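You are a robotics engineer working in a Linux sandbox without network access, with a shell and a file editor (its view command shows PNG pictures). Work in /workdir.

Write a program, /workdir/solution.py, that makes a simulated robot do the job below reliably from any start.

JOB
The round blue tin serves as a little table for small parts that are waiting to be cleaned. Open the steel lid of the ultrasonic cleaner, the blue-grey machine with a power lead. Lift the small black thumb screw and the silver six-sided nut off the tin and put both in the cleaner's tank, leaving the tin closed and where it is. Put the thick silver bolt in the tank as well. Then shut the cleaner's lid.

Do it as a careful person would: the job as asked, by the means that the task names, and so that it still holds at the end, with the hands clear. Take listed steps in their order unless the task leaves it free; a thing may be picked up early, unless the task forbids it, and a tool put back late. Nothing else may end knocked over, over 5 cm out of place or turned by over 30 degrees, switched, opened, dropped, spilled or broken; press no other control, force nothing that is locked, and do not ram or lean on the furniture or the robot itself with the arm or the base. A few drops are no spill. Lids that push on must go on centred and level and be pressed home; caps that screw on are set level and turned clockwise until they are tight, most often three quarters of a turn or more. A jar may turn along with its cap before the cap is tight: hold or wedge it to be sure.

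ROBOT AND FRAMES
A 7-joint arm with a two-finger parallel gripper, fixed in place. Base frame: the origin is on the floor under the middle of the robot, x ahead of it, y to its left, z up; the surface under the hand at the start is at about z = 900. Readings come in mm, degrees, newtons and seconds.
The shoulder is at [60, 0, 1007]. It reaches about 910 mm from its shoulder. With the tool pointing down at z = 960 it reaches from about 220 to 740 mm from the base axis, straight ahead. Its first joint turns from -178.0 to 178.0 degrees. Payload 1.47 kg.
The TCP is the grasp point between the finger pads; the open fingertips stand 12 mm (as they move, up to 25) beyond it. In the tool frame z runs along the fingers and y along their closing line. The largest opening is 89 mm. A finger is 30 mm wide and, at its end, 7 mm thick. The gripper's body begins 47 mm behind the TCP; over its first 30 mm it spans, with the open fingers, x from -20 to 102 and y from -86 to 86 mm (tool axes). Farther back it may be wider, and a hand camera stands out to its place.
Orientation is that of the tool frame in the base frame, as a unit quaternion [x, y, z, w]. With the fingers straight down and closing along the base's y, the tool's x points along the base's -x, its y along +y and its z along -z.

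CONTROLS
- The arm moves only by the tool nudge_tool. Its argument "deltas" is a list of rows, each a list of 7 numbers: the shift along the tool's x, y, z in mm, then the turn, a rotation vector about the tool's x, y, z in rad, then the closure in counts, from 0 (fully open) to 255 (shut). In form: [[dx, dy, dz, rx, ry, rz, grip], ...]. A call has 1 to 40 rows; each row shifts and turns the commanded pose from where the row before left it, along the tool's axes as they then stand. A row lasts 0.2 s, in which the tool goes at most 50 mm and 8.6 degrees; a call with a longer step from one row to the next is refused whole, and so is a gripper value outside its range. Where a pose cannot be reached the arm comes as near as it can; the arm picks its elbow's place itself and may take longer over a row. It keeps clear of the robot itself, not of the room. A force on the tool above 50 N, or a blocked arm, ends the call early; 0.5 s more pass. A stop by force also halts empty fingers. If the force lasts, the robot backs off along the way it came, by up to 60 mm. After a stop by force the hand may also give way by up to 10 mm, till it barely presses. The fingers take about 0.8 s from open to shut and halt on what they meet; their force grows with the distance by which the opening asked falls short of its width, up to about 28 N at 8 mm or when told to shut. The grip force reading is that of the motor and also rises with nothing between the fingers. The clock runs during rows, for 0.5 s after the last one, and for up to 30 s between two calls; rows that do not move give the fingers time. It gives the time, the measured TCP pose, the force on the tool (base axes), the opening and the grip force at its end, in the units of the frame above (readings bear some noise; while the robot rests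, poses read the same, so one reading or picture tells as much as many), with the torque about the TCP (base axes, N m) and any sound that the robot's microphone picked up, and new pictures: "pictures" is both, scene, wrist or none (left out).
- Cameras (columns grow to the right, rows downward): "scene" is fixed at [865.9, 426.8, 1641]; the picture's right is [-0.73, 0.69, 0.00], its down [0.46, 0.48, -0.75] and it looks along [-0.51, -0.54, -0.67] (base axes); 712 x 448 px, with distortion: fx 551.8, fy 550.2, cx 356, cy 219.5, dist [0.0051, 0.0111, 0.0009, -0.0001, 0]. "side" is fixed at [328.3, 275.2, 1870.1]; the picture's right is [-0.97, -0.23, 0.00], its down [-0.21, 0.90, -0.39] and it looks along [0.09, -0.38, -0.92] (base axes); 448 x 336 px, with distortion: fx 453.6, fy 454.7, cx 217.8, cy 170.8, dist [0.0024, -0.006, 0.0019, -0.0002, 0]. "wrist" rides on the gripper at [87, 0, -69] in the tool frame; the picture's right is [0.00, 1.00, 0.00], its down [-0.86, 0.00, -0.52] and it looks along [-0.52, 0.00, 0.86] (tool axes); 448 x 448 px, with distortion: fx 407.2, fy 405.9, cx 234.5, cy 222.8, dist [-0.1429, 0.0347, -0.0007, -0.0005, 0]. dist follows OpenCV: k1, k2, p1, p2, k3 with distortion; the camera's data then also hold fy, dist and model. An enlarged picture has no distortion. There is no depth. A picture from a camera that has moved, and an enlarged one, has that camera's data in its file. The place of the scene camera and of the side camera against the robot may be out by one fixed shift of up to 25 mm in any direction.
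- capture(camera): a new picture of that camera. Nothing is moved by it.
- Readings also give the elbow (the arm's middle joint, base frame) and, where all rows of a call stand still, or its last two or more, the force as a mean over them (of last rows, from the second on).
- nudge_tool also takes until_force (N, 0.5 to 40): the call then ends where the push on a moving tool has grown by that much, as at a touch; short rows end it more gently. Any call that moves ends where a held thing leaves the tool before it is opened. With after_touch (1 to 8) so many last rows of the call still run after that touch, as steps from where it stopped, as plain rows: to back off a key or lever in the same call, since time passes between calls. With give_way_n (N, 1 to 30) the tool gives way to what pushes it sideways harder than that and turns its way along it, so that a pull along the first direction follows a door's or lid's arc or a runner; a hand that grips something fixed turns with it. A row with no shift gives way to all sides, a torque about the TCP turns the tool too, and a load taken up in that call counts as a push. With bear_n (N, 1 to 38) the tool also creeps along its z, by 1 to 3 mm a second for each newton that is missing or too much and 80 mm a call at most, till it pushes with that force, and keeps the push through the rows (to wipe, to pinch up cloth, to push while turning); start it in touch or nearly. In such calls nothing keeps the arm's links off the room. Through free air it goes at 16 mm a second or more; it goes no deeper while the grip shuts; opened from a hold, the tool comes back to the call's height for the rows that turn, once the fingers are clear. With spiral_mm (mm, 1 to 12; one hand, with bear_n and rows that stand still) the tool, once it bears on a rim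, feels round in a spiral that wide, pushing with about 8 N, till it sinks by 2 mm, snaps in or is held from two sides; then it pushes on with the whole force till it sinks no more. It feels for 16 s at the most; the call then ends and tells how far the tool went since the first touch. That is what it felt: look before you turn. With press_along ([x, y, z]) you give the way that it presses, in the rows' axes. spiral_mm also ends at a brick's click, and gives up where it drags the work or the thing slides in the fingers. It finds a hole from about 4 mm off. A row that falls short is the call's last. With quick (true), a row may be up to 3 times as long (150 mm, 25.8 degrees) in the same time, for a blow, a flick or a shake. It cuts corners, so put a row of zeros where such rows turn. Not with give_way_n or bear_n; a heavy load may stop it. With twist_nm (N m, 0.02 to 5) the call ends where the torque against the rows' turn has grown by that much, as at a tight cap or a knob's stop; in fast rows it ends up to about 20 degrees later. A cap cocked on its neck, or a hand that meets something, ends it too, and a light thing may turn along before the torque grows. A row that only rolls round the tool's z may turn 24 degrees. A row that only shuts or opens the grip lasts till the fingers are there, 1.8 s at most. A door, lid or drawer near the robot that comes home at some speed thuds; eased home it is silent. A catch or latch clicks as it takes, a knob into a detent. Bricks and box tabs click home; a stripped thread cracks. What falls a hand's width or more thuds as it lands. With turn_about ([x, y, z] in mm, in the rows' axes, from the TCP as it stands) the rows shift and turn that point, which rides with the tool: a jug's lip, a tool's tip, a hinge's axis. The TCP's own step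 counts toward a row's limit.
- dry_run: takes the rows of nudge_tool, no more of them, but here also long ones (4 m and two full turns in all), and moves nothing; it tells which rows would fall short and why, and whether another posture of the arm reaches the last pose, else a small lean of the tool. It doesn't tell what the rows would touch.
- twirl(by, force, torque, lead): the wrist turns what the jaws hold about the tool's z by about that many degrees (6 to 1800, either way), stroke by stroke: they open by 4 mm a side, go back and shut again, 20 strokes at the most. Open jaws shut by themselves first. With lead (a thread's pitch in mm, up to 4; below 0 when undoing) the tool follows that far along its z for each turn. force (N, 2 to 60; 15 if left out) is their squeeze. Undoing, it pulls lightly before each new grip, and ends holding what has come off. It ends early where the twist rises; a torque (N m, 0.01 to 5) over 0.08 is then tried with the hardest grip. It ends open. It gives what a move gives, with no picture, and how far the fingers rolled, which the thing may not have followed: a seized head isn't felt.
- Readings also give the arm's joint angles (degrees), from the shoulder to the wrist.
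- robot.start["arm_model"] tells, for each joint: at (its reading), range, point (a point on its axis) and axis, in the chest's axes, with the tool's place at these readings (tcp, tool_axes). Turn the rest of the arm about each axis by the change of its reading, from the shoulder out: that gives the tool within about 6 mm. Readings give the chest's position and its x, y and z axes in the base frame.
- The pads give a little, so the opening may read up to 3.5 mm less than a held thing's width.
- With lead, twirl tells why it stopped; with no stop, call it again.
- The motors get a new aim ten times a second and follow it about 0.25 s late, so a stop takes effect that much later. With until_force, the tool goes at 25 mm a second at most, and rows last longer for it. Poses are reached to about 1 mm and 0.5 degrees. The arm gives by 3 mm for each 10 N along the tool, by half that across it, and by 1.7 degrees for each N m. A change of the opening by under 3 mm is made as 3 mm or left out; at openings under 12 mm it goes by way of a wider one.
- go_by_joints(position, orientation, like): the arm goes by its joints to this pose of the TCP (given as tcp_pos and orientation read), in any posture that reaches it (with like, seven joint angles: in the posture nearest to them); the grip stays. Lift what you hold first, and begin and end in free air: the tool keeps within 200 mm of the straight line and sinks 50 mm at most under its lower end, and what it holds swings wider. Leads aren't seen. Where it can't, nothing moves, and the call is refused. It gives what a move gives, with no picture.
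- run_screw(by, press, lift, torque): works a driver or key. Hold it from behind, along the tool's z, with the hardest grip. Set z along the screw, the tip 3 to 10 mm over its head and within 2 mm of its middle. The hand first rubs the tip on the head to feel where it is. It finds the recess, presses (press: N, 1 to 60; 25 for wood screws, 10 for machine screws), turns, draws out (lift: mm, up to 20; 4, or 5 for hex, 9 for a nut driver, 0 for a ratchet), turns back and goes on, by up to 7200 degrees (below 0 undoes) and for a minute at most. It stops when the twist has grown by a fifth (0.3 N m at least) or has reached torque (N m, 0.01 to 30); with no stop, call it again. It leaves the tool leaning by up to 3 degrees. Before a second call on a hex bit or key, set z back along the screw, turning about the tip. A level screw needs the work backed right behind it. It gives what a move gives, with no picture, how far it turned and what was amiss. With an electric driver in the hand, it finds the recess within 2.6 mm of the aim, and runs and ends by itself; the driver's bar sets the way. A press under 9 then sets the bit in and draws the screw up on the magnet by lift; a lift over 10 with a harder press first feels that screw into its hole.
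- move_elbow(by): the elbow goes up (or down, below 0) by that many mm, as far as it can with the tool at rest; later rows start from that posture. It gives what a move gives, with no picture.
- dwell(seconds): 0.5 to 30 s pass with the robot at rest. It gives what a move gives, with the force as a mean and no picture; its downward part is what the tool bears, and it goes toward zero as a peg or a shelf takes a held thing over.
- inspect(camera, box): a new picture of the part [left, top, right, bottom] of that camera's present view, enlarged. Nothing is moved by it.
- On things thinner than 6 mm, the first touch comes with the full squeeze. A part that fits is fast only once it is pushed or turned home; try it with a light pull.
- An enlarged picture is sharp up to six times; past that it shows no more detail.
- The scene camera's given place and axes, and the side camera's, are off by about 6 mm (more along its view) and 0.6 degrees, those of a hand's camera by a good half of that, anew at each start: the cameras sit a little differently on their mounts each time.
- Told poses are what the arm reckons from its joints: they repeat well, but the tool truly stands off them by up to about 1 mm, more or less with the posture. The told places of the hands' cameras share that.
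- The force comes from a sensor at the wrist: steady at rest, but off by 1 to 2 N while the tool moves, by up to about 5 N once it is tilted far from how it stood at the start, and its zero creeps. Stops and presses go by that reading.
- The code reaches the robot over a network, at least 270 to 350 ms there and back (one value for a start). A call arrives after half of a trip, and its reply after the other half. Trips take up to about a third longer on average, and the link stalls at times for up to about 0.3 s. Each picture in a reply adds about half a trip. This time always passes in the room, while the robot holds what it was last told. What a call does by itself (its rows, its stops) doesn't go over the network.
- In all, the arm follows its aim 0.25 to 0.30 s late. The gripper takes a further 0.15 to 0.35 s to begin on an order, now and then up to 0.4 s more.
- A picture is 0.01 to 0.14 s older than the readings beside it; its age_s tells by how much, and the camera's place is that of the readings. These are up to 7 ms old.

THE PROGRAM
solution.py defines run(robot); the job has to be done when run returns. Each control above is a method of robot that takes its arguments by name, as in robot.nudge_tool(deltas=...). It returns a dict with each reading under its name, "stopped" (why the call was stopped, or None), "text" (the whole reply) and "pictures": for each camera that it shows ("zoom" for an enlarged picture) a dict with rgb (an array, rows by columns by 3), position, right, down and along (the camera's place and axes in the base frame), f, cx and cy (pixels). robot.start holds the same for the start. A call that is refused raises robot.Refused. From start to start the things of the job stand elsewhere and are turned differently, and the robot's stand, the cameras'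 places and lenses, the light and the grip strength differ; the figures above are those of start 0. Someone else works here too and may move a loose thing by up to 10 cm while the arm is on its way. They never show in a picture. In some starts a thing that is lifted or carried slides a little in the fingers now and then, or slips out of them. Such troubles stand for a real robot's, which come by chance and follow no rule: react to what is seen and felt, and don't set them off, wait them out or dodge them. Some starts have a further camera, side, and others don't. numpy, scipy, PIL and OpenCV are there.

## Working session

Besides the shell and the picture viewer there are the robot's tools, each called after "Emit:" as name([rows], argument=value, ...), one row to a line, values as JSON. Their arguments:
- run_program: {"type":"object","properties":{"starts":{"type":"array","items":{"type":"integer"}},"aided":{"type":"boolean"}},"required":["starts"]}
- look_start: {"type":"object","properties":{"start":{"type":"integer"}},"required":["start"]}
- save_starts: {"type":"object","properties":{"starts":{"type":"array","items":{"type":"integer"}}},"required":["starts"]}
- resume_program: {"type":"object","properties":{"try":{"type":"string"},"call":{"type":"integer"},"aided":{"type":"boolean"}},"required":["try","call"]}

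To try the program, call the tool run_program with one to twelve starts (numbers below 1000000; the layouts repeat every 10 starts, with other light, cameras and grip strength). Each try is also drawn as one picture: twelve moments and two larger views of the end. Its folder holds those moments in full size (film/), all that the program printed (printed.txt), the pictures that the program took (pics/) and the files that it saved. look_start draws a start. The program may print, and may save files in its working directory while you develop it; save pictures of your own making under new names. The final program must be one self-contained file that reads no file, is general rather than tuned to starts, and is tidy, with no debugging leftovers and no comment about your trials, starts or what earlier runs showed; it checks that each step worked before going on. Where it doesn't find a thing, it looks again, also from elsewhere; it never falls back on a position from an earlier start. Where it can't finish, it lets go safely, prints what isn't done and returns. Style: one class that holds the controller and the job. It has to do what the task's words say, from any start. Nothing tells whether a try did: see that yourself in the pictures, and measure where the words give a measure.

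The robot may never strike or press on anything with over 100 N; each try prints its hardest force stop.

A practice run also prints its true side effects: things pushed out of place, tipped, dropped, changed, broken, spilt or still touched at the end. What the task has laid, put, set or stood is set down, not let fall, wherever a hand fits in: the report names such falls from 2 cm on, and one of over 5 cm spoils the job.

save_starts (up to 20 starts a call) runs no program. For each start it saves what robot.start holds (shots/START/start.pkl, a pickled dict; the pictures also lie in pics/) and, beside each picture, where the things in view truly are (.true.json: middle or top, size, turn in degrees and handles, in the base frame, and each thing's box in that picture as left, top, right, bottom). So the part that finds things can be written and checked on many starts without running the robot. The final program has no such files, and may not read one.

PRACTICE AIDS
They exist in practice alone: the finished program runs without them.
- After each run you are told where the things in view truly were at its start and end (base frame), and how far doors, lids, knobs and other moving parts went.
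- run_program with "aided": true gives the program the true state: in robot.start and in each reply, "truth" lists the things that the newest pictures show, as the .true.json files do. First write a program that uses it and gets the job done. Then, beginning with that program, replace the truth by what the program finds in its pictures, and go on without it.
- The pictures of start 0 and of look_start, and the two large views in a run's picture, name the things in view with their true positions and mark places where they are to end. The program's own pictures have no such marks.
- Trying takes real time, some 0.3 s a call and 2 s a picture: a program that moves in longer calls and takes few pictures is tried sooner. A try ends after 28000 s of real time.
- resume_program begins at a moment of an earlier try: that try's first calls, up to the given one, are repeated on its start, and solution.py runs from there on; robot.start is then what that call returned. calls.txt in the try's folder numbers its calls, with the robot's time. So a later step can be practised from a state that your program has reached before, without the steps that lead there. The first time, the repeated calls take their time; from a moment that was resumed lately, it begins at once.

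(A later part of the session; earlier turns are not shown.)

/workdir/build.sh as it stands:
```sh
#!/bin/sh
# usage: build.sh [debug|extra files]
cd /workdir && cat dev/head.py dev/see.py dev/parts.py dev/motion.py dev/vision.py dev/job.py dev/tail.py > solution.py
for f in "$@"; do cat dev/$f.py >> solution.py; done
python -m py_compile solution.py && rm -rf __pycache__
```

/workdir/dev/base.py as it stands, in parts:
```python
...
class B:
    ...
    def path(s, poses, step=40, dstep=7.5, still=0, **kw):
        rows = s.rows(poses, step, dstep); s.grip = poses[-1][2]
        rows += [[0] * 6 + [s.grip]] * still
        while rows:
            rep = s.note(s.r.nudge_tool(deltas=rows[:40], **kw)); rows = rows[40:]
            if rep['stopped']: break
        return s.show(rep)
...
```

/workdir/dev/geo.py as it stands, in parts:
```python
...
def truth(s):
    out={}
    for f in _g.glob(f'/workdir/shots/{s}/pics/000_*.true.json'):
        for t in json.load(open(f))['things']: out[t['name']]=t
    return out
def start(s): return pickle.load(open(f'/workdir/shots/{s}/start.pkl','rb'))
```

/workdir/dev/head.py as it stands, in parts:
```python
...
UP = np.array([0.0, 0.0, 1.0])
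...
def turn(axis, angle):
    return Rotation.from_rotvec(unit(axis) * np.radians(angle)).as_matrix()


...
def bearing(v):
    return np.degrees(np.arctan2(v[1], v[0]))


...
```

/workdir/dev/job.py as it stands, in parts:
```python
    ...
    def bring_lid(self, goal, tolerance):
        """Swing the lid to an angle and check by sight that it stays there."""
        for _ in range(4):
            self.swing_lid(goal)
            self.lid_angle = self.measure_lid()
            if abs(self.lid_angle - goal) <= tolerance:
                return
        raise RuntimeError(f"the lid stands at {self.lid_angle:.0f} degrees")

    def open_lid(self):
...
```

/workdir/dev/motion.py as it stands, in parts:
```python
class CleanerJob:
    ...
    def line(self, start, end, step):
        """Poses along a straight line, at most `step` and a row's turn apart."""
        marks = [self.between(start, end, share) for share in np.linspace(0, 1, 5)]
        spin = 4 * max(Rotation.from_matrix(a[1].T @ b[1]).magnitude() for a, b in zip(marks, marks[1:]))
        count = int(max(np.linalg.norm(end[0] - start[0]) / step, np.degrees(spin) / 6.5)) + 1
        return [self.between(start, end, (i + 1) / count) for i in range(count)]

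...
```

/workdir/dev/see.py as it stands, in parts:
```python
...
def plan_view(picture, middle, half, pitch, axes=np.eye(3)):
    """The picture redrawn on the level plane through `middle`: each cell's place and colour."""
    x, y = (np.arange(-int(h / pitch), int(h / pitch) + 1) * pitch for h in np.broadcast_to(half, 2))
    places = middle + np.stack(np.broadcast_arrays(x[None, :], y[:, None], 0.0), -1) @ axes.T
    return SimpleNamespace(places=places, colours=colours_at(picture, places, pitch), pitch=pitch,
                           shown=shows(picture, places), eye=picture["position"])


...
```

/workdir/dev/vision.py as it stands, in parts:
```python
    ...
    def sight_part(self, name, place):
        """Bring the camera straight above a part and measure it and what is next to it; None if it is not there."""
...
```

Emit:
run_program(starts=[20,24,28])

```text
start 20: the program ran to its end; ended at 234 s after 105 calls; force stops 0; side effects: none; picture: runs/010_start20/film.png
truly, at the start (base frame, mm): cleaner lid middle [396.0, 65.0, 1030.0], turned to -0.0 degrees (shut 0.0, open 100.0); small thumb screw middle [650.0, 34.0, 936.0], turned 90.0 degrees; nut middle [650.0, 70.0, 927.0], turned 90.0 degrees; bolt middle [709.0, -32.0, 909.0], turned 89.0 degrees; paste wax tin middle [650.0, 50.0, 910.0], turned 90.0 degrees; nuts drawer middle [325.0, -305.0, 1027.0], slid to 0.0 (shut 0.0, open 85.0); washers drawer middle [325.0, -380.0, 1027.0], slid to 0.0 (shut 0.0, open 85.0); shims drawer middle [325.0, -305.0, 982.0], slid to 0.0 (shut 0.0, open 85.0); studs drawer middle [325.0, -380.0, 982.0], slid to 0.0 (shut 0.0, open 85.0); screws drawer middle [325.0, -455.0, 1027.0], slid to 0.0 (shut 0.0, open 85.0); swivels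 drawer middle [325.0, -305.0, 937.0], slid to 0.0 (shut 0.0, open 85.0); cleaner plug middle [313.0, -180.0, 952.0], turned 90.0 degrees; small parts cabinet middle [321.0, -380.0, 979.0], turned 90.0 degrees; jags drawer middle [325.0, -380.0, 937.0], slid to 0.0 (shut 0.0, open 85.0); cleaner lead middle [404.0, -127.0, 914.0]; nylon cleaning brush middle [510.0, -240.0, 908.0], turned 174.0 degrees
truly, at the end (base frame, mm): cleaner lid middle [396.0, 65.0, 1030.0], turned to -0.0 degrees (shut 0.0, open 100.0); small thumb screw middle [414.0, 43.0, 974.0], turned 90.0 degrees; cleaner tank middle [395.0, 65.0, 992.0], turned 90.0 degrees; nut middle [417.0, 109.0, 965.0], turned 57.0 degrees; bolt middle [394.0, 78.0, 970.0], turned 179.0 degrees; paste wax tin middle [650.0, 50.0, 910.0], turned 90.0 degrees; cleaner start key middle [467.0, 107.0, 972.0], slid to -0.0 (shut 0.0, open 3.0); cleaner plug middle [313.0, -180.0, 952.0], turned 90.0 degrees; cleaner lead middle [404.0, -127.0, 914.0]; nuts drawer middle [325.0, -305.0, 1027.0], slid to 0.0 (shut 0.0, open 85.0)
truly, parts that move: cleaner lid turns from 0 (shut) to 100 (open) degrees: -0 at the start, -0 to 99.5 on the way, -0 at the end; nuts drawer slides from 0 (shut) to 85 (open) mm: 0 at the start, 0 to 0 on the way, 0 at the end; washers drawer slides from 0 (shut) to 85 (open) mm: 0 at the start, 0 to 0 on the way, 0 at the end; shims drawer slides from 0 (shut) to 85 (open) mm: 0 at the start, 0 to 0 on the way, 0 at the end; studs drawer slides from 0 (shut) to 85 (open) mm: 0 at the start, 0 to 0 on the way, 0 at the end; screws drawer slides from 0 (shut) to 85 (open) mm: 0 at the start, 0 to 0 on the way, 0 at the end; swivels drawer slides from 0 (shut) to 85 (open) mm: 0 at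 the start, 0 to 0 on the way, 0 at the end; jags drawer slides from 0 (shut) to 85 (open) mm: 0 at the start, 0 to 0 on the way, 0 at the end

start 24: the program ran to its end; ended at 230 s after 103 calls; force stops 0; side effects: none; picture: runs/010_start24/film.png
truly, at the start (base frame, mm): cleaner lid middle [396.0, 165.0, 1030.0], turned to -0.0 degrees (shut 0.0, open 100.0); small thumb screw middle [650.0, 135.0, 936.0], turned 90.0 degrees; nut middle [650.0, 170.0, 927.0], turned 90.0 degrees; bolt middle [736.0, -4.0, 909.0], turned 166.0 degrees; paste wax tin middle [650.0, 150.0, 910.0], turned 90.0 degrees; cleaner start key middle [467.0, 207.0, 972.0], slid to -0.0 (shut 0.0, open 3.0); cleaner plug middle [313.0, -80.0, 952.0], turned 90.0 degrees; cleaner lead middle [404.0, -27.0, 914.0]; nuts drawer middle [325.0, -205.0, 1027.0], slid to 0.0 (shut 0.0, open 85.0); wax tin lid middle [650.0, 150.0, 919.0], turned 90.0 degrees
truly, at the end (base frame, mm): cleaner lid middle [396.0, 165.0, 1030.0], turned to -0.0 degrees (shut 0.0, open 100.0); small thumb screw middle [416.0, 142.0, 974.0], turned 72.0 degrees; cleaner tank middle [395.0, 165.0, 992.0], turned 90.0 degrees; nut middle [414.0, 209.0, 965.0], turned 60.0 degrees; bolt middle [393.0, 177.0, 970.0], turned 179.0 degrees; paste wax tin middle [650.0, 150.0, 910.0], turned 90.0 degrees; cleaner start key middle [467.0, 207.0, 972.0], slid to -0.0 (shut 0.0, open 3.0); cleaner plug middle [313.0, -80.0, 952.0], turned 90.0 degrees; cleaner lead middle [404.0, -27.0, 914.0]; nuts drawer middle [325.0, -205.0, 1027.0], slid to 0.0 (shut 0.0, open 85.0)
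truly, parts that move: cleaner lid turns from 0 (shut) to 100 (open) degrees: -0 at the start, -0 to 99.2 on the way, -0 at the end; cleaner start key slides from 0 (shut) to 3 (open) mm: -0 at the start, -0 to -0 on the way, -0 at the end; nuts drawer slides from 0 (shut) to 85 (open) mm: 0 at the start, 0 to 0 on the way, 0 at the end; shims drawer slides from 0 (shut) to 85 (open) mm: 0 at the start, 0 to 0 on the way, 0 at the end; swivels drawer slides from 0 (shut) to 85 (open) mm: 0 at the start, 0 to 0 on the way, 0 at the end; kitchen scale tare button slides from 0 (shut) to 2 (open) mm: -0 at the start, -0 to -0 on the way, -0 at the end; washers drawer slides from 0 (shut) to 85 (open) mm: 0 at the start, 0 to 0 on the way, 0 at the end; studs drawer slides from 0 (shut) to 85 (open) mm: 0 at the start, 0 to 0 on the way, 0 at the end

start 28: the program ran to its end; ended at 240 s after 104 calls; force stops 0; side effects: none; picture: runs/010_start28/film.png
truly, at the start (base frame, mm): cleaner lid middle [397.0, -163.0, 1030.0], turned to -0.0 degrees (shut 0.0, open 100.0); small thumb screw middle [555.0, -365.0, 936.0], turned 45.0 degrees; nut middle [580.0, -339.0, 927.0], turned 45.0 degrees; bolt middle [482.0, -248.0, 909.0], turned -133.0 degrees; paste wax tin middle [566.0, -354.0, 910.0], turned 45.0 degrees; cleaner start key middle [476.0, -183.0, 972.0], slid to -0.0 (shut 0.0, open 3.0)
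truly, at the end (base frame, mm): cleaner lid middle [397.0, -163.0, 1030.0], turned to -0.0 degrees (shut 0.0, open 100.0); small thumb screw middle [395.0, -194.0, 974.0], turned 28.0 degrees; cleaner tank middle [396.0, -163.0, 992.0], turned 45.0 degrees; nut middle [439.0, -145.0, 965.0], turned 15.0 degrees; bolt middle [411.0, -161.0, 970.0], turned 133.0 degrees; paste wax tin middle [566.0, -354.0, 910.0], turned 45.0 degrees; cleaner start key middle [476.0, -183.0, 972.0], slid to -0.0 (shut 0.0, open 3.0); cleaner plug middle [165.0, -278.0, 952.0], turned 45.0 degrees; cleaner lead middle [266.0, -304.0, 914.0]; nuts drawer middle [85.0, -375.0, 1027.0], slid to 0.0 (shut 0.0, open 85.0)
truly, parts that move: cleaner lid turns from 0 (shut) to 100 (open) degrees: -0 at the start, -0 to 99.6 on the way, -0 at the end; cleaner start key slides from 0 (shut) to 3 (open) mm: -0 at the start, -0 to -0 on the way, -0 at the end; nuts drawer slides from 0 (shut) to 85 (open) mm: 0 at the start, 0 to 0 on the way, 0 at the end; shims drawer slides from 0 (shut) to 85 (open) mm: 0 at the start, 0 to 0 on the way, 0 at the end; swivels drawer slides from 0 (shut) to 85 (open) mm: 0 at the start, 0 to 0 on the way, 0 at the end; washers drawer slides from 0 (shut) to 85 (open) mm: 0 at the start, 0 to 0 on the way, 0 at the end; studs drawer slides from 0 (shut) to 85 (open) mm: 0 at the start, 0 to 0 on the way, 0 at the end; jags drawer slides from 0 (shut) to 85 (open) mm: 0 at the start, 0 to 0 on the way, 0 at the end
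```

```bash
cd /workdir && cat runs/010_start28/log.txt | cut -c1-200; echo; grep -h -E "measure_cleaner|measure_lid|STOP|LEANT|arc end|unwind|feel_down" runs/010_start2[04]/log.txt | cut -c1-200
```

```text
7 #0 unwind [367.8, -165.1, 1244.1] z[0.33, -0.18, -0.93] -> True [-28, -34, 0, 109, 0, 84, 0]
25 #7 measure_cleaner [420.0, -192.0, 1051.0] 316.0 -> True hinge [348.1, -115.6, 1030.0] hd 315.2 mount [-2.7, -3.9, 0.0] bench 900.0
37 #7 set_jaws 0.0 -> 23.9 
  arc end F [1.0, 0.6, 2.0] 23.9
50 #7 swing_lid 98.0 -> None felt 98
54 #8 measure_lid -> 96.5 
61 #11 locate_tin -> None [567.3, -354.4, 923.0]
66 #15 sight_part thumb screw [567.3, -354.4, 923.0] -> <[554.4, -365.6, 945.0] h22 n24 hd0 obs2> 
66 #15 plan_grasp <[554.4, -365.6, 945.0] h22 n24 hd0 obs2> -> ([554.4, -365.6, 948.0] z[0.0, 0.0, -1.0] <hd 330>) 
78 #15 unwind [553.2, -365.2, 1007.1] z[0.0, -0.0, -1.0] -> True [-36, 28, -1, 72, 0, 80, -6]
83 #15 feel_down [554.4, -365.6, 948.0] z[0.0, 0.0, -1.0] -> 0.3 
86 #15 set_jaws 0.0 -> 16.4 
88 #15 pick <[554.4, -365.6, 945.0] h22 n24 hd0 obs2> -> True 
88 #15 tank_pose thumb screw -> ([392.9, -194.0, 986.0] z[0.0, 0.0, -1.0]) 
99 #15 feel_down [392.9, -194.0, 986.0] z[0.0, 0.0, -1.0] -> 3.0 
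109 #17 tank_gained_part -> True area 434
116 #21 sight_part nut [566.0, -353.8, 923.0] -> <[580.4, -340.2, 927.0] h4 n36 hd-16 obs1> 
116 #21 plan_grasp <[580.4, -340.2, 927.0] h4 n36 hd-16 obs1> -> ([580.4, -340.2, 948.0] z[0.0, 0.0, -1.0] <hd -16>) 
131 #21 feel_down [580.4, -340.2, 948.0] z[0.0, 0.0, -1.0] -> -0.1 
134 #21 set_jaws 0.0 -> 16.4 
136 #21 pick <[580.4, -340.2, 927.0] h4 n36 hd-16 obs1> -> True 
136 #21 tank_pose nut -> ([434.0, -152.6, 984.8] z[0.22, 0.22, -0.95]) 
146 #21 feel_down [434.0, -152.6, 984.8] z[0.22, 0.22, -0.95] -> 9.1 
156 #23 tank_gained_part -> True area 795
164 #27 sight_part bolt [482.1, -248.3, 908.0] -> <[481.8, -247.8, 906.7] h6.7 n2 hd48 obs1> 
164 #27 plan_grasp <[481.8, -247.8, 906.7] h6.7 n2 hd48 obs1> -> ([479.9, -256.3, 929.3] z[-0.2, 0.04, -0.98] <hd 48>) 
182 #27 feel_down [479.9, -256.3, 929.3] z[-0.2, 0.04, -0.98] -> 0.0 
185 #27 set_jaws 0.0 -> 9.7 
187 #27 pick <[481.8, -247.8, 906.7] h6.7 n2 hd48 obs1> -> True 
187 #27 tank_pose bolt -> ([404.1, -154.3, 986.0] z[0.0, 0.0, -1.0]) 
199 #27 feel_down [404.1, -154.3, 986.0] z[0.0, 0.0, -1.0] -> 6.8 
209 #29 tank_gained_part -> True area 1649
220 #29 set_jaws 0.0 -> 23.9 
  arc end F [0.3, 1.6, 0.5] 23.9
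234 #29 swing_lid 0.0 -> None felt 0
239 #30 measure_lid -> 0.5 

8 #0 unwind [384.5, 50.2, 1244.3] z[0.37, 0.06, -0.93] -> True [9, -38, 0, 111, 0, 85, 0]
25 #7 measure_cleaner [436.0, 62.0, 1051.0] 0.0 -> True hinge [328.4, 65.6, 1030.0] hd 0.0 mount [-3.0, -0.2, 1.5] bench 900.0
  arc end F [0.7, -5.7, 2.3] 24.0
54 #8 measure_lid -> 97.0 
76 #15 unwind [651.1, 34.0, 1007.7] z[-0.0, -0.0, -1.0] -> True [3, 24, 0, 79, 0, 78, 4]
81 #15 feel_down [651.6, 34.4, 948.0] z[0.0, 0.0, -1.0] -> 0.8 
98 #15 feel_down [415.4, 41.6, 986.0] z[0.0, 0.0, -1.0] -> 3.7 
129 #21 feel_down [651.4, 71.4, 948.0] z[0.0, 0.0, -1.0] -> 0.8 
145 #21 feel_down [415.4, 99.9, 984.8] z[0.0, 0.31, -0.95] -> 9.9 
178 #28 feel_down [708.9, -30.7, 926.5] z[0.03, -0.06, -1.0] -> 0.7 
195 #28 feel_down [395.4, 77.6, 986.0] z[0.0, 0.0, -1.0] -> 4.8 
  arc end F [-2.1, -4.1, 0.1] 24.0
234 #31 measure_lid -> 0.5 
7 #0 unwind [379.5, 111.4, 1244.2] z[0.35, 0.12, -0.93] -> True [19, -36, 0, 110, 0, 85, 0]
24 #7 measure_cleaner [434.0, 166.0, 1051.0] 0.0 -> True hinge [327.1, 166.1, 1030.0] hd -0.2 mount [-1.6, -1.0, -5.9] bench 900.0
  arc end F [-1.6, -6.7, 4.2] 23.9
52 #8 measure_lid -> 96.0 
79 #15 feel_down [649.9, 134.6, 948.0] z[0.0, 0.0, -1.0] -> -0.1 
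95 #15 feel_down [414.1, 141.8, 986.0] z[0.0, 0.0, -1.0] -> 2.8 
126 #21 feel_down [649.7, 170.9, 948.0] z[0.0, 0.0, -1.0] -> -0.2 
141 #21 feel_down [414.3, 200.0, 984.8] z[0.0, 0.31, -0.95] -> 9.3 
174 #27 feel_down [732.2, -3.1, 926.8] z[0.14, -0.03, -0.99] -> -0.4 
191 #27 feel_down [394.2, 177.8, 986.0] z[0.0, 0.0, -1.0] -> 6.8 
  arc end F [1.0, -3.5, 0.4] 23.9
229 #30 measure_lid -> 0.0 
```

View /workdir/runs/010_start28/film.png

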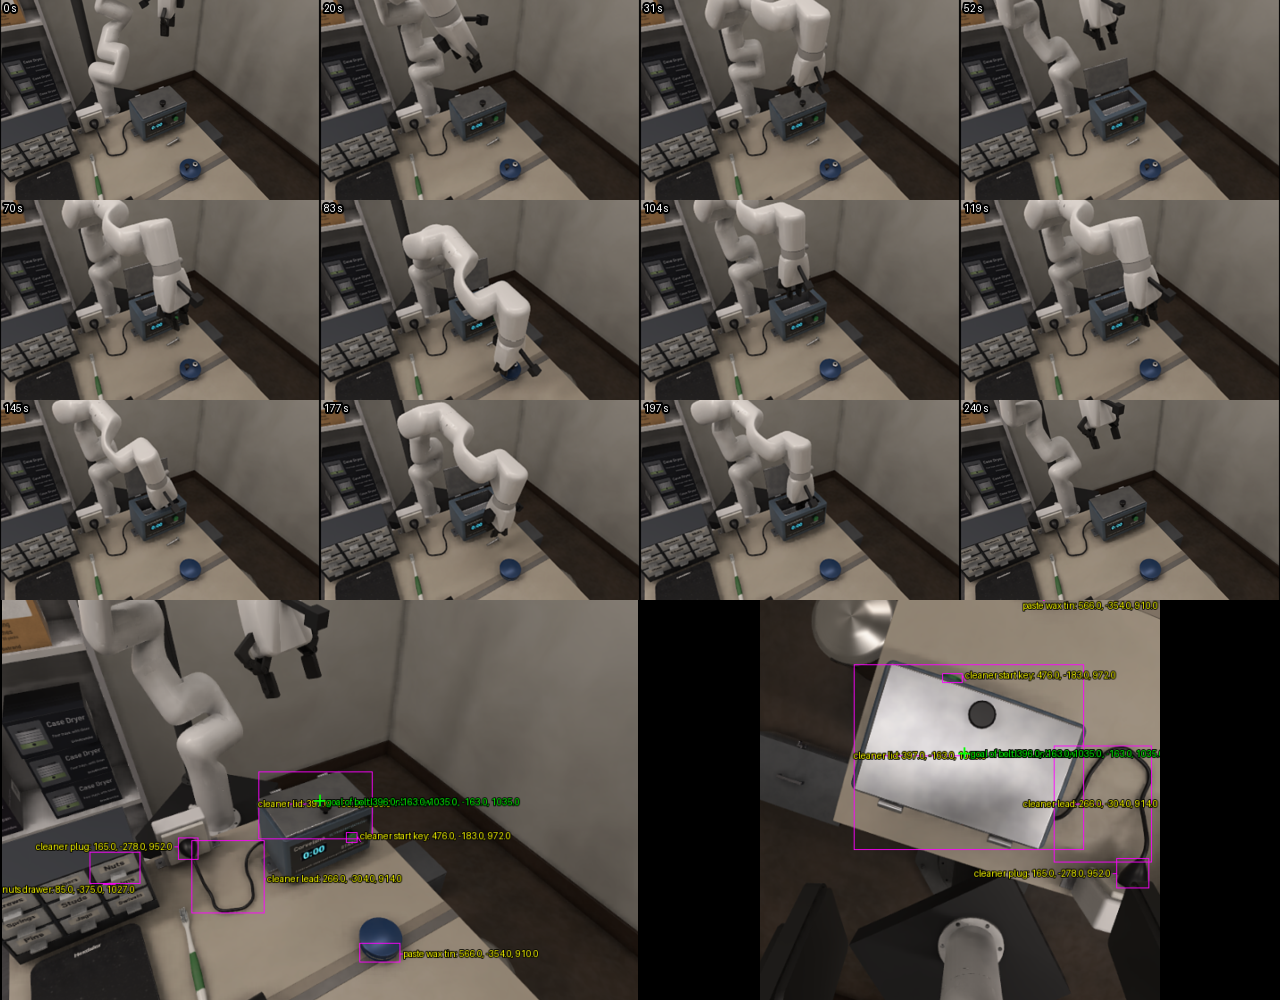

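```bash
cd /workdir && grep -h "^lid" runs/007*/printed.txt runs/008*/printed.txt | tr '\n' ';'; echo; cat > /tmp/s.py <<'E'
import sys,glob,time,pickle; sys.path.insert(0,'dev')
exec(open('dev/head.py').read()+open('dev/see.py').read())
from geo import *
ims=[]
for s in (8,3,5):
    st=start(s); lid=truth(s)['cleaner lid']; A=turn(UP,bearing(lid['axis'])+90); h=np.array(lid['pivot'])
    for z in (0,900):
        pic=st['pictures']['scene']
        v=plan_view(pic,np.r_[h[:2],z],1500,6.0,A)
        im=(np.clip(np.exp(v.colours)*1.5-12,0,255)*v.shown[...,None]).astype(np.uint8)[...,::-1].copy()
        for k in range(-1500,1501,500):
            q=int(250+k/6); cv2.line(im,(q,0),(q,500),(0,255,0) if k else (0,0,255),1); cv2.line(im,(0,q),(500,q),(0,255,0) if k else (0,0,255),1)
        sh=(np.array([60,0,0])-h)@A; cv2.circle(im,(int(250+sh[0]/6),int(250+sh[1]/6)),4,(255,0,255),-1)
        ims.append(im)
cv2.imwrite('/tmp/m.png',np.hstack([np.vstack(ims[i:i+2]) for i in (0,2,4)]))
E
python /tmp/s.py
```

```text
lid 97.0 99.3;lid 0.0 -0.0;lid 97.0 98.8;lid 0.0 -0.0;lid 98.0 99.5;lid 0.0 -0.0;lid 97.0 99.2;lid 0.0 -0.0;lid 97.0 99.0;lid 0.0 -0.0;lid 97.0 99.1;lid 98.0 100.0;lid 0.0 -0.0;lid 98.0 99.6;lid 97.0 99.6;lid 0.0 -0.0;lid 97.0 99.1;lid 97.0 98.8;lid 0.0 -0.0;
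```

View /tmp/m.png

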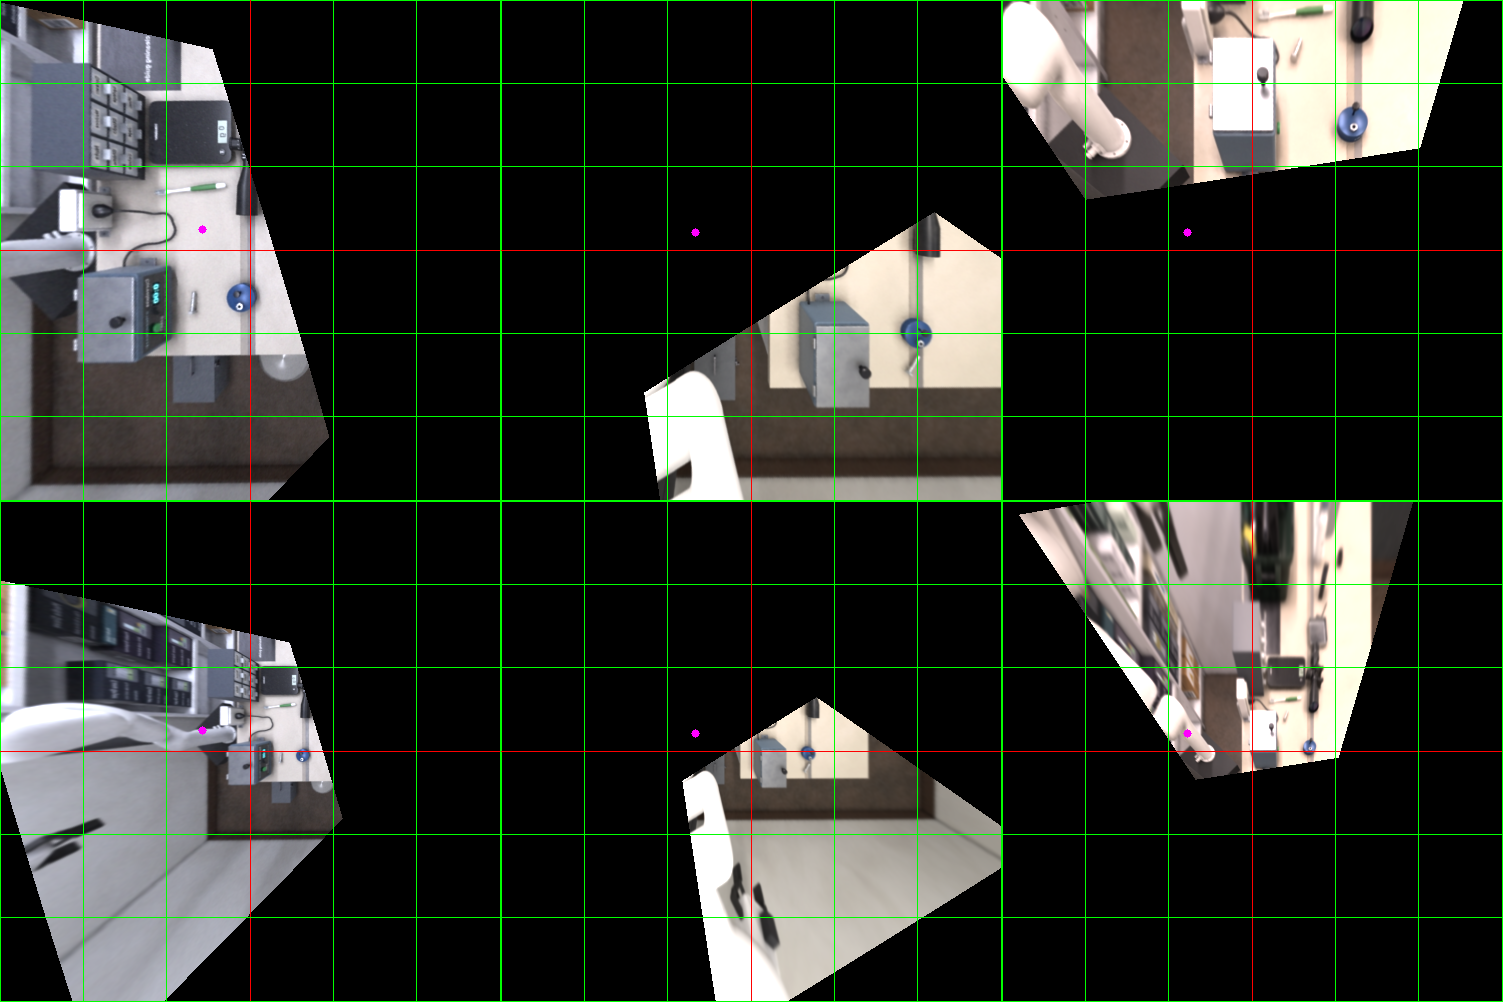

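```bash
cd /workdir && python - <<'E'
j=open('dev/job.py').read()
j=j.replace('''            if abs(self.lid_angle - goal) <= tolerance:
                return
''','''            if abs(self.lid_angle - goal) <= tolerance:
                self.lid_angle = goal
                return
''')
open('dev/job.py','w').write(j)
E
./build.sh dbg; cat > dev/summ.sh <<'E'
#!/bin/sh
for d in "$@"; do echo "== $d $(cat $d/printed.txt | head -5 | cut -c1-200)"; python3 - $d <<'P'
import sys,re
out=[]
for l in open(sys.argv[1]+'/log.txt'):
    l=l.rstrip()
    if re.search(r'STOP|LEANT|-> False|sight_part.*-> None|travel',l): out.append('\n   '+l[:260]+'\n')
    elif 'measure_cleaner' in l: out.append(l[l.index('mount'):])
    elif 'measure_lid' in l: out.append('lid'+l.split('->')[1].rstrip())
    elif 'feel_down' in l: out.append('t'+l.split('->')[1].strip())
    elif 'set_jaws' in l: out.append('w'+l.split('->')[1].strip())
    elif 'tank_gained' in l: out.append('A'+l.split()[-1]+' |')
    elif 'arc end' in l: out.append('F'+l[l.index('['):l.index(']')+1].replace(' ',''))
print('  ',' '.join(out),l.split()[1])
P
done
E
chmod +x dev/summ.sh
```

```text
(no output)
```

Emit:
run_program(starts=[21,22,23,25,26,27,29])

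```text
start 21: the program ran to its end; ended at 233 s after 103 calls; force stops 0; side effects: none; picture: runs/011_start21/film.png
truly, at the start (base frame, mm): cleaner lid middle [199.0, 432.0, 1030.0], turned to -0.0 degrees (shut 0.0, open 100.0); small thumb screw middle [400.0, 590.0, 936.0], turned 135.0 degrees; nut middle [375.0, 615.0, 927.0], turned 135.0 degrees; bolt middle [496.0, 385.0, 909.0], turned -12.0 degrees; paste wax tin middle [389.0, 601.0, 910.0], turned 135.0 degrees; nuts drawer middle [410.0, 120.0, 1027.0], slid to 0.0 (shut 0.0, open 85.0); cleaner plug middle [313.0, 200.0, 952.0], turned 135.0 degrees; shims drawer middle [410.0, 120.0, 982.0], slid to 0.0 (shut 0.0, open 85.0); cleaner lead middle [340.0, 301.0, 914.0]; washers drawer middle [463.0, 67.0, 1027.0], slid to 0.0 (shut 0.0, open 85.0); swivels drawer middle [410.0, 120.0, 937.0], slid to 0.0 (shut 0.0, open 85.0); cleaner start key middle [219.0, 512.0, 972.0], slid to -0.0 (shut 0.0, open 3.0); studs drawer middle [463.0, 67.0, 982.0], slid to 0.0 (shut 0.0, open 85.0); small parts cabinet middle [460.0, 64.0, 979.0], turned 135.0 degrees; nylon cleaning brush middle [495.0, 297.0, 908.0], turned -141.0 degrees; jags drawer middle [463.0, 67.0, 937.0], slid to 0.0 (shut 0.0, open 85.0)
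truly, at the end (base frame, mm): cleaner lid middle [199.0, 432.0, 1030.0], turned to -0.0 degrees (shut 0.0, open 100.0); small thumb screw middle [228.0, 429.0, 974.0], turned 117.0 degrees; cleaner tank middle [198.0, 431.0, 992.0], turned 135.0 degrees; nut middle [173.0, 467.0, 965.0], turned 106.0 degrees; bolt middle [190.0, 440.0, 970.0], turned 44.0 degrees; paste wax tin middle [389.0, 601.0, 910.0], turned 135.0 degrees; cleaner start key middle [219.0, 512.0, 972.0], slid to -0.0 (shut 0.0, open 3.0); cleaner plug middle [313.0, 200.0, 952.0], turned 135.0 degrees; cleaner lead middle [340.0, 301.0, 914.0]; nuts drawer middle [410.0, 120.0, 1027.0], slid to 0.0 (shut 0.0, open 85.0)
truly, parts that move: cleaner lid turns from 0 (shut) to 100 (open) degrees: -0 at the start, -0 to 99.8 on the way, -0 at the end; nuts drawer slides from 0 (shut) to 85 (open) mm: 0 at the start, 0 to 0 on the way, 0 at the end; shims drawer slides from 0 (shut) to 85 (open) mm: 0 at the start, 0 to 0 on the way, 0 at the end; washers drawer slides from 0 (shut) to 85 (open) mm: 0 at the start, 0 to 0 on the way, 0 at the end; swivels drawer slides from 0 (shut) to 85 (open) mm: 0 at the start, 0 to 0 on the way, 0 at the end; cleaner start key slides from 0 (shut) to 3 (open) mm: -0 at the start, -0 to -0 on the way, -0 at the end; studs drawer slides from 0 (shut) to 85 (open) mm: 0 at the start, 0 to 0 on the way, 0 at the end; jags drawer slides from 0 (shut) to 85 (open) mm: 0 at the start, 0 to 0 on the way, 0 at the end

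start 22: the program ran to its end; ended at 268 s after 122 calls; force stops 0; side effects: none; picture: runs/011_start22/film.png
truly, at the start (base frame, mm): cleaner lid middle [199.0, 432.0, 1030.0], turned to -0.0 degrees (shut 0.0, open 100.0); small thumb screw middle [400.0, 590.0, 936.0], turned 135.0 degrees; nut middle [375.0, 615.0, 927.0], turned 135.0 degrees; bolt middle [316.0, 554.0, 909.0], turned 27.0 degrees; paste wax tin middle [389.0, 601.0, 910.0], turned 135.0 degrees; nuts drawer middle [410.0, 120.0, 1027.0], slid to 0.0 (shut 0.0, open 85.0); cleaner plug middle [313.0, 200.0, 952.0], turned 135.0 degrees; cleaner lead middle [340.0, 301.0, 914.0]; shims drawer middle [410.0, 120.0, 982.0], slid to 0.0 (shut 0.0, open 85.0); cleaner start key middle [219.0, 512.0, 972.0], slid to -0.0 (shut 0.0, open 3.0); swivels drawer middle [410.0, 120.0, 937.0], slid to 0.0 (shut 0.0, open 85.0); nylon cleaning brush middle [495.0, 297.0, 908.0], turned -141.0 degrees; small parts cabinet middle [460.0, 64.0, 979.0], turned 135.0 degrees
truly, at the end (base frame, mm): cleaner lid middle [199.0, 432.0, 1030.0], turned to -0.0 degrees (shut 0.0, open 100.0); small thumb screw middle [227.0, 428.0, 974.0], turned 116.0 degrees; cleaner tank middle [198.0, 431.0, 992.0], turned 135.0 degrees; nut middle [176.0, 467.0, 965.0], turned 105.0 degrees; bolt middle [193.0, 436.0, 970.0], turned 44.0 degrees; paste wax tin middle [389.0, 601.0, 910.0], turned 135.0 degrees; cleaner start key middle [219.0, 512.0, 972.0], slid to -0.0 (shut 0.0, open 3.0); cleaner plug middle [313.0, 200.0, 952.0], turned 135.0 degrees; cleaner lead middle [340.0, 301.0, 914.0]; nuts drawer middle [410.0, 120.0, 1027.0], slid to 0.0 (shut 0.0, open 85.0)
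truly, parts that move: cleaner lid turns from 0 (shut) to 100 (open) degrees: -0 at the start, -0 to 99.7 on the way, -0 at the end; nuts drawer slides from 0 (shut) to 85 (open) mm: 0 at the start, 0 to 0 on the way, 0 at the end; shims drawer slides from 0 (shut) to 85 (open) mm: 0 at the start, 0 to 0 on the way, 0 at the end; cleaner start key slides from 0 (shut) to 3 (open) mm: -0 at the start, -0 to -0 on the way, -0 at the end; swivels drawer slides from 0 (shut) to 85 (open) mm: 0 at the start, 0 to 0 on the way, 0 at the end; kitchen scale tare button slides from 0 (shut) to 2 (open) mm: -0 at the start, -0 to -0 on the way, -0 at the end

start 23: the program ran to its end; ended at 233 s after 104 calls; force stops 0; side effects: none; picture: runs/011_start23/film.png
truly, at the start (base frame, mm): cleaner lid middle [269.0, 361.0, 1030.0], turned to -0.0 degrees (shut 0.0, open 100.0); small thumb screw middle [471.0, 519.0, 936.0], turned 135.0 degrees; nut middle [445.0, 544.0, 927.0], turned 135.0 degrees; bolt middle [393.0, 593.0, 909.0], turned -11.0 degrees; paste wax tin middle [460.0, 530.0, 910.0], turned 135.0 degrees; cleaner start key middle [290.0, 441.0, 972.0], slid to -0.0 (shut 0.0, open 3.0); cleaner plug middle [384.0, 129.0, 952.0], turned 135.0 degrees; cleaner lead middle [411.0, 231.0, 914.0]
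truly, at the end (base frame, mm): cleaner lid middle [269.0, 361.0, 1030.0], turned to -0.0 degrees (shut 0.0, open 100.0); small thumb screw middle [301.0, 357.0, 974.0], turned 135.0 degrees; cleaner tank middle [269.0, 361.0, 992.0], turned 135.0 degrees; nut middle [247.0, 398.0, 965.0], turned 106.0 degrees; bolt middle [258.0, 356.0, 970.0], turned 43.0 degrees; paste wax tin middle [460.0, 530.0, 910.0], turned 135.0 degrees; cleaner start key middle [290.0, 441.0, 972.0], slid to -0.0 (shut 0.0, open 3.0); cleaner plug middle [384.0, 129.0, 952.0], turned 135.0 degrees; cleaner lead middle [411.0, 231.0, 914.0]; nuts drawer middle [481.0, 49.0, 1027.0], slid to 0.0 (shut 0.0, open 85.0)
truly, parts that move: cleaner lid turns from 0 (shut) to 100 (open) degrees: -0 at the start, -0 to 99.5 on the way, -0 at the end; cleaner start key slides from 0 (shut) to 3 (open) mm: -0 at the start, -0 to -0 on the way, -0 at the end; nuts drawer slides from 0 (shut) to 85 (open) mm: 0 at the start, 0 to 0 on the way, 0 at the end; shims drawer slides from 0 (shut) to 85 (open) mm: 0 at the start, 0 to 0 on the way, 0 at the end; swivels drawer slides from 0 (shut) to 85 (open) mm: 0 at the start, 0 to 0 on the way, 0 at the end; washers drawer slides from 0 (shut) to 85 (open) mm: 0 at the start, 0 to 0 on the way, 0 at the end; studs drawer slides from 0 (shut) to 85 (open) mm: 0 at the start, 0 to 0 on the way, 0 at the end; jags drawer slides from 0 (shut) to 85 (open) mm: 0 at the start, 0 to 0 on the way, 0 at the end

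start 25: the program ran to its end; ended at 189 s after 113 calls; force stops 0; side effects: none; picture: runs/011_start25/film.png
truly, at the start (base frame, mm): cleaner lid middle [305.0, 397.0, 1030.0], turned to -0.0 degrees (shut 0.0, open 100.0); small thumb screw middle [506.0, 555.0, 936.0], turned 135.0 degrees; nut middle [481.0, 580.0, 927.0], turned 135.0 degrees; bolt middle [535.0, 332.0, 909.0], turned -27.0 degrees; paste wax tin middle [495.0, 566.0, 910.0], turned 135.0 degrees; cleaner plug middle [419.0, 165.0, 952.0], turned 135.0 degrees; nuts drawer middle [516.0, 85.0, 1027.0], slid to 0.0 (shut 0.0, open 85.0); shims drawer middle [516.0, 85.0, 982.0], slid to 0.0 (shut 0.0, open 85.0); cleaner start key middle [325.0, 476.0, 972.0], slid to -0.0 (shut 0.0, open 3.0); cleaner lead middle [446.0, 266.0, 914.0]; washers drawer middle [569.0, 32.0, 1027.0], slid to 0.0 (shut 0.0, open 85.0); swivels drawer middle [516.0, 85.0, 937.0], slid to 0.0 (shut 0.0, open 85.0); studs drawer middle [569.0, 32.0, 982.0], slid to 0.0 (shut 0.0, open 85.0)
truly, at the end (base frame, mm): cleaner lid middle [248.0, 340.0, 1097.0], turned to 100.0 degrees (shut 0.0, open 100.0); small thumb screw middle [343.0, 397.0, 969.0], turned 138.0 degrees; cleaner tank middle [304.0, 396.0, 992.0], turned 135.0 degrees; nut middle [310.0, 462.0, 1030.0], turned 144.0 degrees; bolt middle [535.0, 332.0, 909.0], turned -27.0 degrees; paste wax tin middle [495.0, 566.0, 910.0], turned 135.0 degrees; nuts drawer middle [516.0, 85.0, 1027.0], slid to 0.0 (shut 0.0, open 85.0); washers drawer middle [569.0, 32.0, 1027.0], slid to 0.0 (shut 0.0, open 85.0); shims drawer middle [516.0, 85.0, 982.0], slid to 0.0 (shut 0.0, open 85.0); screws drawer middle [622.0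, -21.0, 1027.0], slid to 0.0 (shut 0.0, open 85.0); studs drawer middle [569.0, 32.0, 982.0], slid to 0.0 (shut 0.0, open 85.0); small parts cabinet middle [566.0, 29.0, 979.0], turned 135.0 degrees; springs drawer middle [622.0, -21.0, 982.0], slid to 0.0 (shut 0.0, open 85.0); swivels drawer middle [516.0, 85.0, 937.0], slid to 0.0 (shut 0.0, open 85.0); jags drawer middle [569.0, 32.0, 937.0], slid to 0.0 (shut 0.0, open 85.0); cleaner plug middle [419.0, 165.0, 952.0], turned 135.0 degrees
truly, parts that move: cleaner lid turns from 0 (shut) to 100 (open) degrees: -0 at the start, -0 to 100 on the way, 100 at the end; nuts drawer slides from 0 (shut) to 85 (open) mm: 0 at the start, 0 to 0 on the way, 0 at the end; shims drawer slides from 0 (shut) to 85 (open) mm: 0 at the start, 0 to 0 on the way, 0 at the end; cleaner start key slides from 0 (shut) to 3 (open) mm: -0 at the start, -0 to -0 on the way, -0 at the end; washers drawer slides from 0 (shut) to 85 (open) mm: 0 at the start, 0 to 0 on the way, 0 at the end; swivels drawer slides from 0 (shut) to 85 (open) mm: 0 at the start, 0 to 0 on the way, 0 at the end; studs drawer slides from 0 (shut) to 85 (open) mm: 0 at the start, 0 to 0 on the way, 0 at the end; jags drawer slides from 0 (shut) to 85 (open) mm: 0 at the start, 0 to 0 on the way, 0 at the end
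Stopped: the nut is nowhere to be seen. Not done: put the nut in the tank, put the bolt in the tank, shut the lid.

start 26: the program ran to its end; ended at 237 s after 105 calls; force stops 0; side effects: none; picture: runs/011_start26/film.png
truly, at the start (base frame, mm): cleaner lid middle [326.0, -234.0, 1030.0], turned to -0.0 degrees (shut 0.0, open 100.0); small thumb screw middle [484.0, -436.0, 936.0], turned 45.0 degrees; nut middle [509.0, -410.0, 927.0], turned 45.0 degrees; bolt middle [254.0, -466.0, 909.0], turned 33.0 degrees; paste wax tin middle [495.0, -424.0, 910.0], turned 45.0 degrees; cleaner start key middle [405.0, -254.0, 972.0], slid to -0.0 (shut 0.0, open 3.0)
truly, at the end (base frame, mm): cleaner lid middle [326.0, -234.0, 1030.0], turned to -0.0 degrees (shut 0.0, open 100.0); small thumb screw middle [323.0, -264.0, 974.0], turned 45.0 degrees; cleaner tank middle [325.0, -233.0, 992.0], turned 45.0 degrees; nut middle [368.0, -214.0, 965.0], turned 16.0 degrees; bolt middle [332.0, -224.0, 970.0], turned 134.0 degrees; paste wax tin middle [495.0, -425.0, 910.0], turned 45.0 degrees; cleaner start key middle [405.0, -254.0, 972.0], slid to -0.0 (shut 0.0, open 3.0); cleaner plug middle [94.0, -349.0, 952.0], turned 45.0 degrees; cleaner lead middle [195.0, -375.0, 914.0]; nuts drawer middle [14.0, -445.0, 1027.0], slid to 0.0 (shut 0.0, open 85.0)
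truly, parts that move: cleaner lid turns from 0 (shut) to 100 (open) degrees: -0 at the start, -0 to 100 on the way, -0 at the end; cleaner start key slides from 0 (shut) to 3 (open) mm: -0 at the start, -0 to -0 on the way, -0 at the end; nuts drawer slides from 0 (shut) to 85 (open) mm: 0 at the start, 0 to 0 on the way, 0 at the end; shims drawer slides from 0 (shut) to 85 (open) mm: 0 at the start, 0 to 0 on the way, 0 at the end; swivels drawer slides from 0 (shut) to 85 (open) mm: 0 at the start, 0 to 0 on the way, 0 at the end; kitchen scale tare button slides from 0 (shut) to 2 (open) mm: -0 at the start, -0 to -0 on the way, -0 at the end; washers drawer slides from 0 (shut) to 85 (open) mm: 0 at the start, 0 to 0 on the way, 0 at the end; studs drawer slides from 0 (shut) to 85 (open) mm: 0 at the start, 0 to 0 on the way, 0 at the end

start 27: the program ran to its end; ended at 261 s after 154 calls; force stops 0; side effects: none; picture: runs/011_start27/film.png
truly, at the start (base frame, mm): cleaner lid middle [199.0, 432.0, 1030.0], turned to -0.0 degrees (shut 0.0, open 100.0); small thumb screw middle [400.0, 590.0, 936.0], turned 135.0 degrees; nut middle [375.0, 615.0, 927.0], turned 135.0 degrees; bolt middle [496.0, 410.0, 909.0], turned -35.0 degrees; paste wax tin middle [389.0, 601.0, 910.0], turned 135.0 degrees; cleaner start key middle [219.0, 512.0, 972.0], slid to -0.0 (shut 0.0, open 3.0); cleaner plug middle [313.0, 200.0, 952.0], turned 135.0 degrees; cleaner lead middle [340.0, 301.0, 914.0]
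truly, at the end (base frame, mm): cleaner lid middle [142.0, 376.0, 1097.0], turned to 99.5 degrees (shut 0.0, open 100.0); small thumb screw middle [227.0, 429.0, 974.0], turned 119.0 degrees; cleaner tank middle [198.0, 431.0, 992.0], turned 135.0 degrees; nut middle [173.0, 468.0, 965.0], turned 107.0 degrees; bolt middle [522.0, 621.0, 908.0], turned -61.0 degrees; paste wax tin middle [389.0, 601.0, 910.0], turned 135.0 degrees; cleaner start key middle [219.0, 512.0, 972.0], slid to -0.0 (shut 0.0, open 3.0); wax tin lid middle [389.0, 601.0, 919.0], turned 135.0 degrees
truly, parts that move: cleaner lid turns from 0 (shut) to 100 (open) degrees: -0 at the start, -0 to 99.5 on the way, 99.5 at the end; cleaner start key slides from 0 (shut) to 3 (open) mm: -0 at the start, -0 to -0 on the way, -0 at the end; nuts drawer slides from 0 (shut) to 85 (open) mm: 0 at the start, 0 to 0 on the way, 0 at the end; shims drawer slides from 0 (shut) to 85 (open) mm: 0 at the start, 0 to 0 on the way, 0 at the end; swivels drawer slides from 0 (shut) to 85 (open) mm: 0 at the start, 0 to 0 on the way, 0 at the end; kitchen scale tare button slides from 0 (shut) to 2 (open) mm: -0 at the start, -0 to -0 on the way, -0 at the end; washers drawer slides from 0 (shut) to 85 (open) mm: 0 at the start, 0 to 0 on the way, 0 at the end; studs drawer slides from 0 (shut) to 85 (open) mm: 0 at the start, 0 to 0 on the way, 0 at the end
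Stopped: the bolt is nowhere to be seen. Not done: put the bolt in the tank, shut the lid.

start 29: the program ran to its end; ended at 241 s after 105 calls; force stops 0; side effects: none; picture: runs/011_start29/film.png
truly, at the start (base frame, mm): cleaner lid middle [396.0, 65.0, 1030.0], turned to -0.0 degrees (shut 0.0, open 100.0); small thumb screw middle [650.0, 35.0, 936.0], turned 90.0 degrees; nut middle [650.0, 70.0, 927.0], turned 90.0 degrees; bolt middle [550.0, -84.0, 909.0], turned 47.0 degrees; paste wax tin middle [650.0, 50.0, 910.0], turned 90.0 degrees; nuts drawer middle [325.0, -305.0, 1027.0], slid to 0.0 (shut 0.0, open 85.0); cleaner plug middle [313.0, -180.0, 952.0], turned 90.0 degrees; shims drawer middle [325.0, -305.0, 982.0], slid to 0.0 (shut 0.0, open 85.0); washers drawer middle [325.0, -380.0, 1027.0], slid to 0.0 (shut 0.0, open 85.0); cleaner lead middle [403.0, -127.0, 914.0]; swivels drawer middle [325.0, -305.0, 937.0], slid to 0.0 (shut 0.0, open 85.0); studs drawer middle [325.0, -380.0, 982.0], slid to 0.0 (shut 0.0, open 85.0); screws drawer middle [325.0, -455.0, 1027.0], slid to 0.0 (shut 0.0, open 85.0); small parts cabinet middle [321.0, -380.0, 979.0], turned 90.0 degrees; cleaner start key middle [466.0, 107.0, 972.0], slid to -0.0 (shut 0.0, open 3.0); jags drawer middle [325.0, -380.0, 937.0], slid to 0.0 (shut 0.0, open 85.0)
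truly, at the end (base frame, mm): cleaner lid middle [396.0, 65.0, 1030.0], turned to -0.0 degrees (shut 0.0, open 100.0); small thumb screw middle [414.0, 42.0, 974.0], turned 89.0 degrees; cleaner tank middle [395.0, 65.0, 992.0], turned 90.0 degrees; nut middle [414.0, 110.0, 965.0], turned 61.0 degrees; bolt middle [396.0, 76.0, 970.0], turned -1.0 degrees; paste wax tin middle [650.0, 50.0, 910.0], turned 90.0 degrees; cleaner start key middle [466.0, 107.0, 972.0], slid to -0.0 (shut 0.0, open 3.0); cleaner plug middle [313.0, -180.0, 952.0], turned 90.0 degrees; cleaner lead middle [403.0, -127.0, 914.0]; nuts drawer middle [325.0, -305.0, 1027.0], slid to 0.0 (shut 0.0, open 85.0)
truly, parts that move: cleaner lid turns from 0 (shut) to 100 (open) degrees: -0 at the start, -0 to 99.6 on the way, -0 at the end; nuts drawer slides from 0 (shut) to 85 (open) mm: 0 at the start, 0 to 0 on the way, 0 at the end; shims drawer slides from 0 (shut) to 85 (open) mm: 0 at the start, 0 to 0 on the way, 0 at the end; washers drawer slides from 0 (shut) to 85 (open) mm: 0 at the start, 0 to 0 on the way, 0 at the end; swivels drawer slides from 0 (shut) to 85 (open) mm: 0 at the start, 0 to 0 on the way, 0 at the end; studs drawer slides from 0 (shut) to 85 (open) mm: 0 at the start, 0 to 0 on the way, 0 at the end; screws drawer slides from 0 (shut) to 85 (open) mm: 0 at the start, 0 to 0 on the way, 0 at the end; cleaner start key slides from 0 (shut) to 3 (open) mm: -0 at the start, -0 to -0 on the way, -0 at the end
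```

```bash
cd /workdir && dev/summ.sh runs/011_*
```

```text
== runs/011_start21 
   mount [-4.1, -5.0, -3.0] bench 900.0 w24.0 F[0.6,-0.3,4.0] lid 96.5 t-0.4 w16.3 t3.0 A435 | t-0.0 w16.0 t8.9 A746 | t-0.0 w9.6 t1.0 A1709 | w24.0 F[-3.8,-0.2,-0.4] lid 0.0 #30
== runs/011_start22 
   mount [1.3, 1.4, -3.0] bench 900.0 w24.1 F[5.9,-3.5,1.6] lid 97.0 t0.2 w16.5 t3.3 A444 | t0.2 w16.5 t9.4 A787 | t0.4 w0.0 
   184 #27 pick <[314.9, 552.9, 906.7] h6.7 n2 hd-150 obs1> -> False
 
   189 #29 sight_part bolt [314.9, 552.9, 906.7] -> None
 t0.7 w9.5 t1.5 A1755 | w24.1 F[1.6,-5.1,-0.7] lid 0.0 #36
== runs/011_start23 
   mount [-1.8, -5.5, -4.4] bench 900.0 w24.0 F[-3.1,3.4,3.0] lid 96.5 t1.1 w15.9 t4.7 A428 | t0.9 w16.5 t9.6 A790 | t0.7 w9.6 t9.1 A1602 | w23.7 F[-3.8,0.2,0.0] lid 0.0 #30
== runs/011_start25 Stopped: the nut is nowhere to be seen. Not done: put the nut in the tank, put the bolt in the tank, shut the lid.
   mount [1.2, -1.2, -4.4] bench 900.0 w24.2 F[0.5,3.5,3.2] lid 97.0 t0.4 w16.4 t4.7 A230 | t0.3 w16.4 
     STOP {} 137.3 [295.8, 432.5, 1107.3] time: 137.3 | tcp_pos: [295.8, 432.5, 1107.3] | orientation: [0.912, 0.376, -0.06, -0.149] | contact_force: [0.5, -1.0, -0.4] | wrist_torque: [0.16, 0.07, -0.03] | opening: 0.0 | grasp_force: 21.1 | joint angles: [42.7, -
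 
   137 #21 travel [293.9, 432.6, 1099.8] z[-0.22, 0.22, -0.95] -> False
 
   142 #23 tank_gained_part -> False area 228
 
   148 #25 sight_part nut [295.8, 432.5, 1107.3] -> None
 #25
== runs/011_start26 
   mount [-1.5, -0.9, 3.0] bench 900.0 w24.1 F[-0.4,-2.2,3.3] lid 97.0 t-0.4 w15.9 t2.6 A445 | t-0.6 w15.9 t8.8 A809 | t-0.1 w9.6 t1.8 A1775 | w24.1 F[2.3,-1.1,0.0] lid 0.0 #30
== runs/011_start27 Stopped: the bolt is nowhere to be seen. Not done: put the bolt in the tank, shut the lid.
   mount [-1.0, 1.9, 1.5] bench 900.0 w24.0 F[2.1,-2.4,4.8] lid 96.5 t0.1 w16.5 t3.1 A440 | t0.1 w16.0 t9.1 A775 | t0.4 w9.5 
     STOP {} 183.2 [392.4, 419.4, 1110.1] time: 183.2 | tcp_pos: [392.4, 419.4, 1110.1] | orientation: [0.997, -0.076, 0.002, -0.001] | contact_force: [-0.1, 0.1, 0.6] | wrist_torque: [-0.02, -0.01, 0.0] | opening: 0.0 | grasp_force: 20.4 | joint angles: [40.5, 1
 
   183 #29 travel [188.4, 438.7, 1101.0] z[0.0, 0.0, -1.0] -> False
 
   190 #31 tank_gained_part -> False area 769
 
   193 #33 sight_part bolt [392.4, 419.4, 1110.1] -> None
 
   240 #72 sight_part bolt [448.3, 53.4, 908.0] -> None
 
   248 #76 sight_part bolt [669.9, -44.3, 908.0] -> None
 #76
== runs/011_start29 
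   mount [1.8, 0.3, -4.4] bench 900.0 w24.1 F[-0.3,-2.0,5.5] lid 97.0 t0.1 w15.9 t2.9 A426 | t-0.2 w16.3 t9.2 A795 | t0.2 w9.6 t0.6 A1764 | w24.1 F[-1.9,-1.1,-0.4] lid 0.5 #31
```

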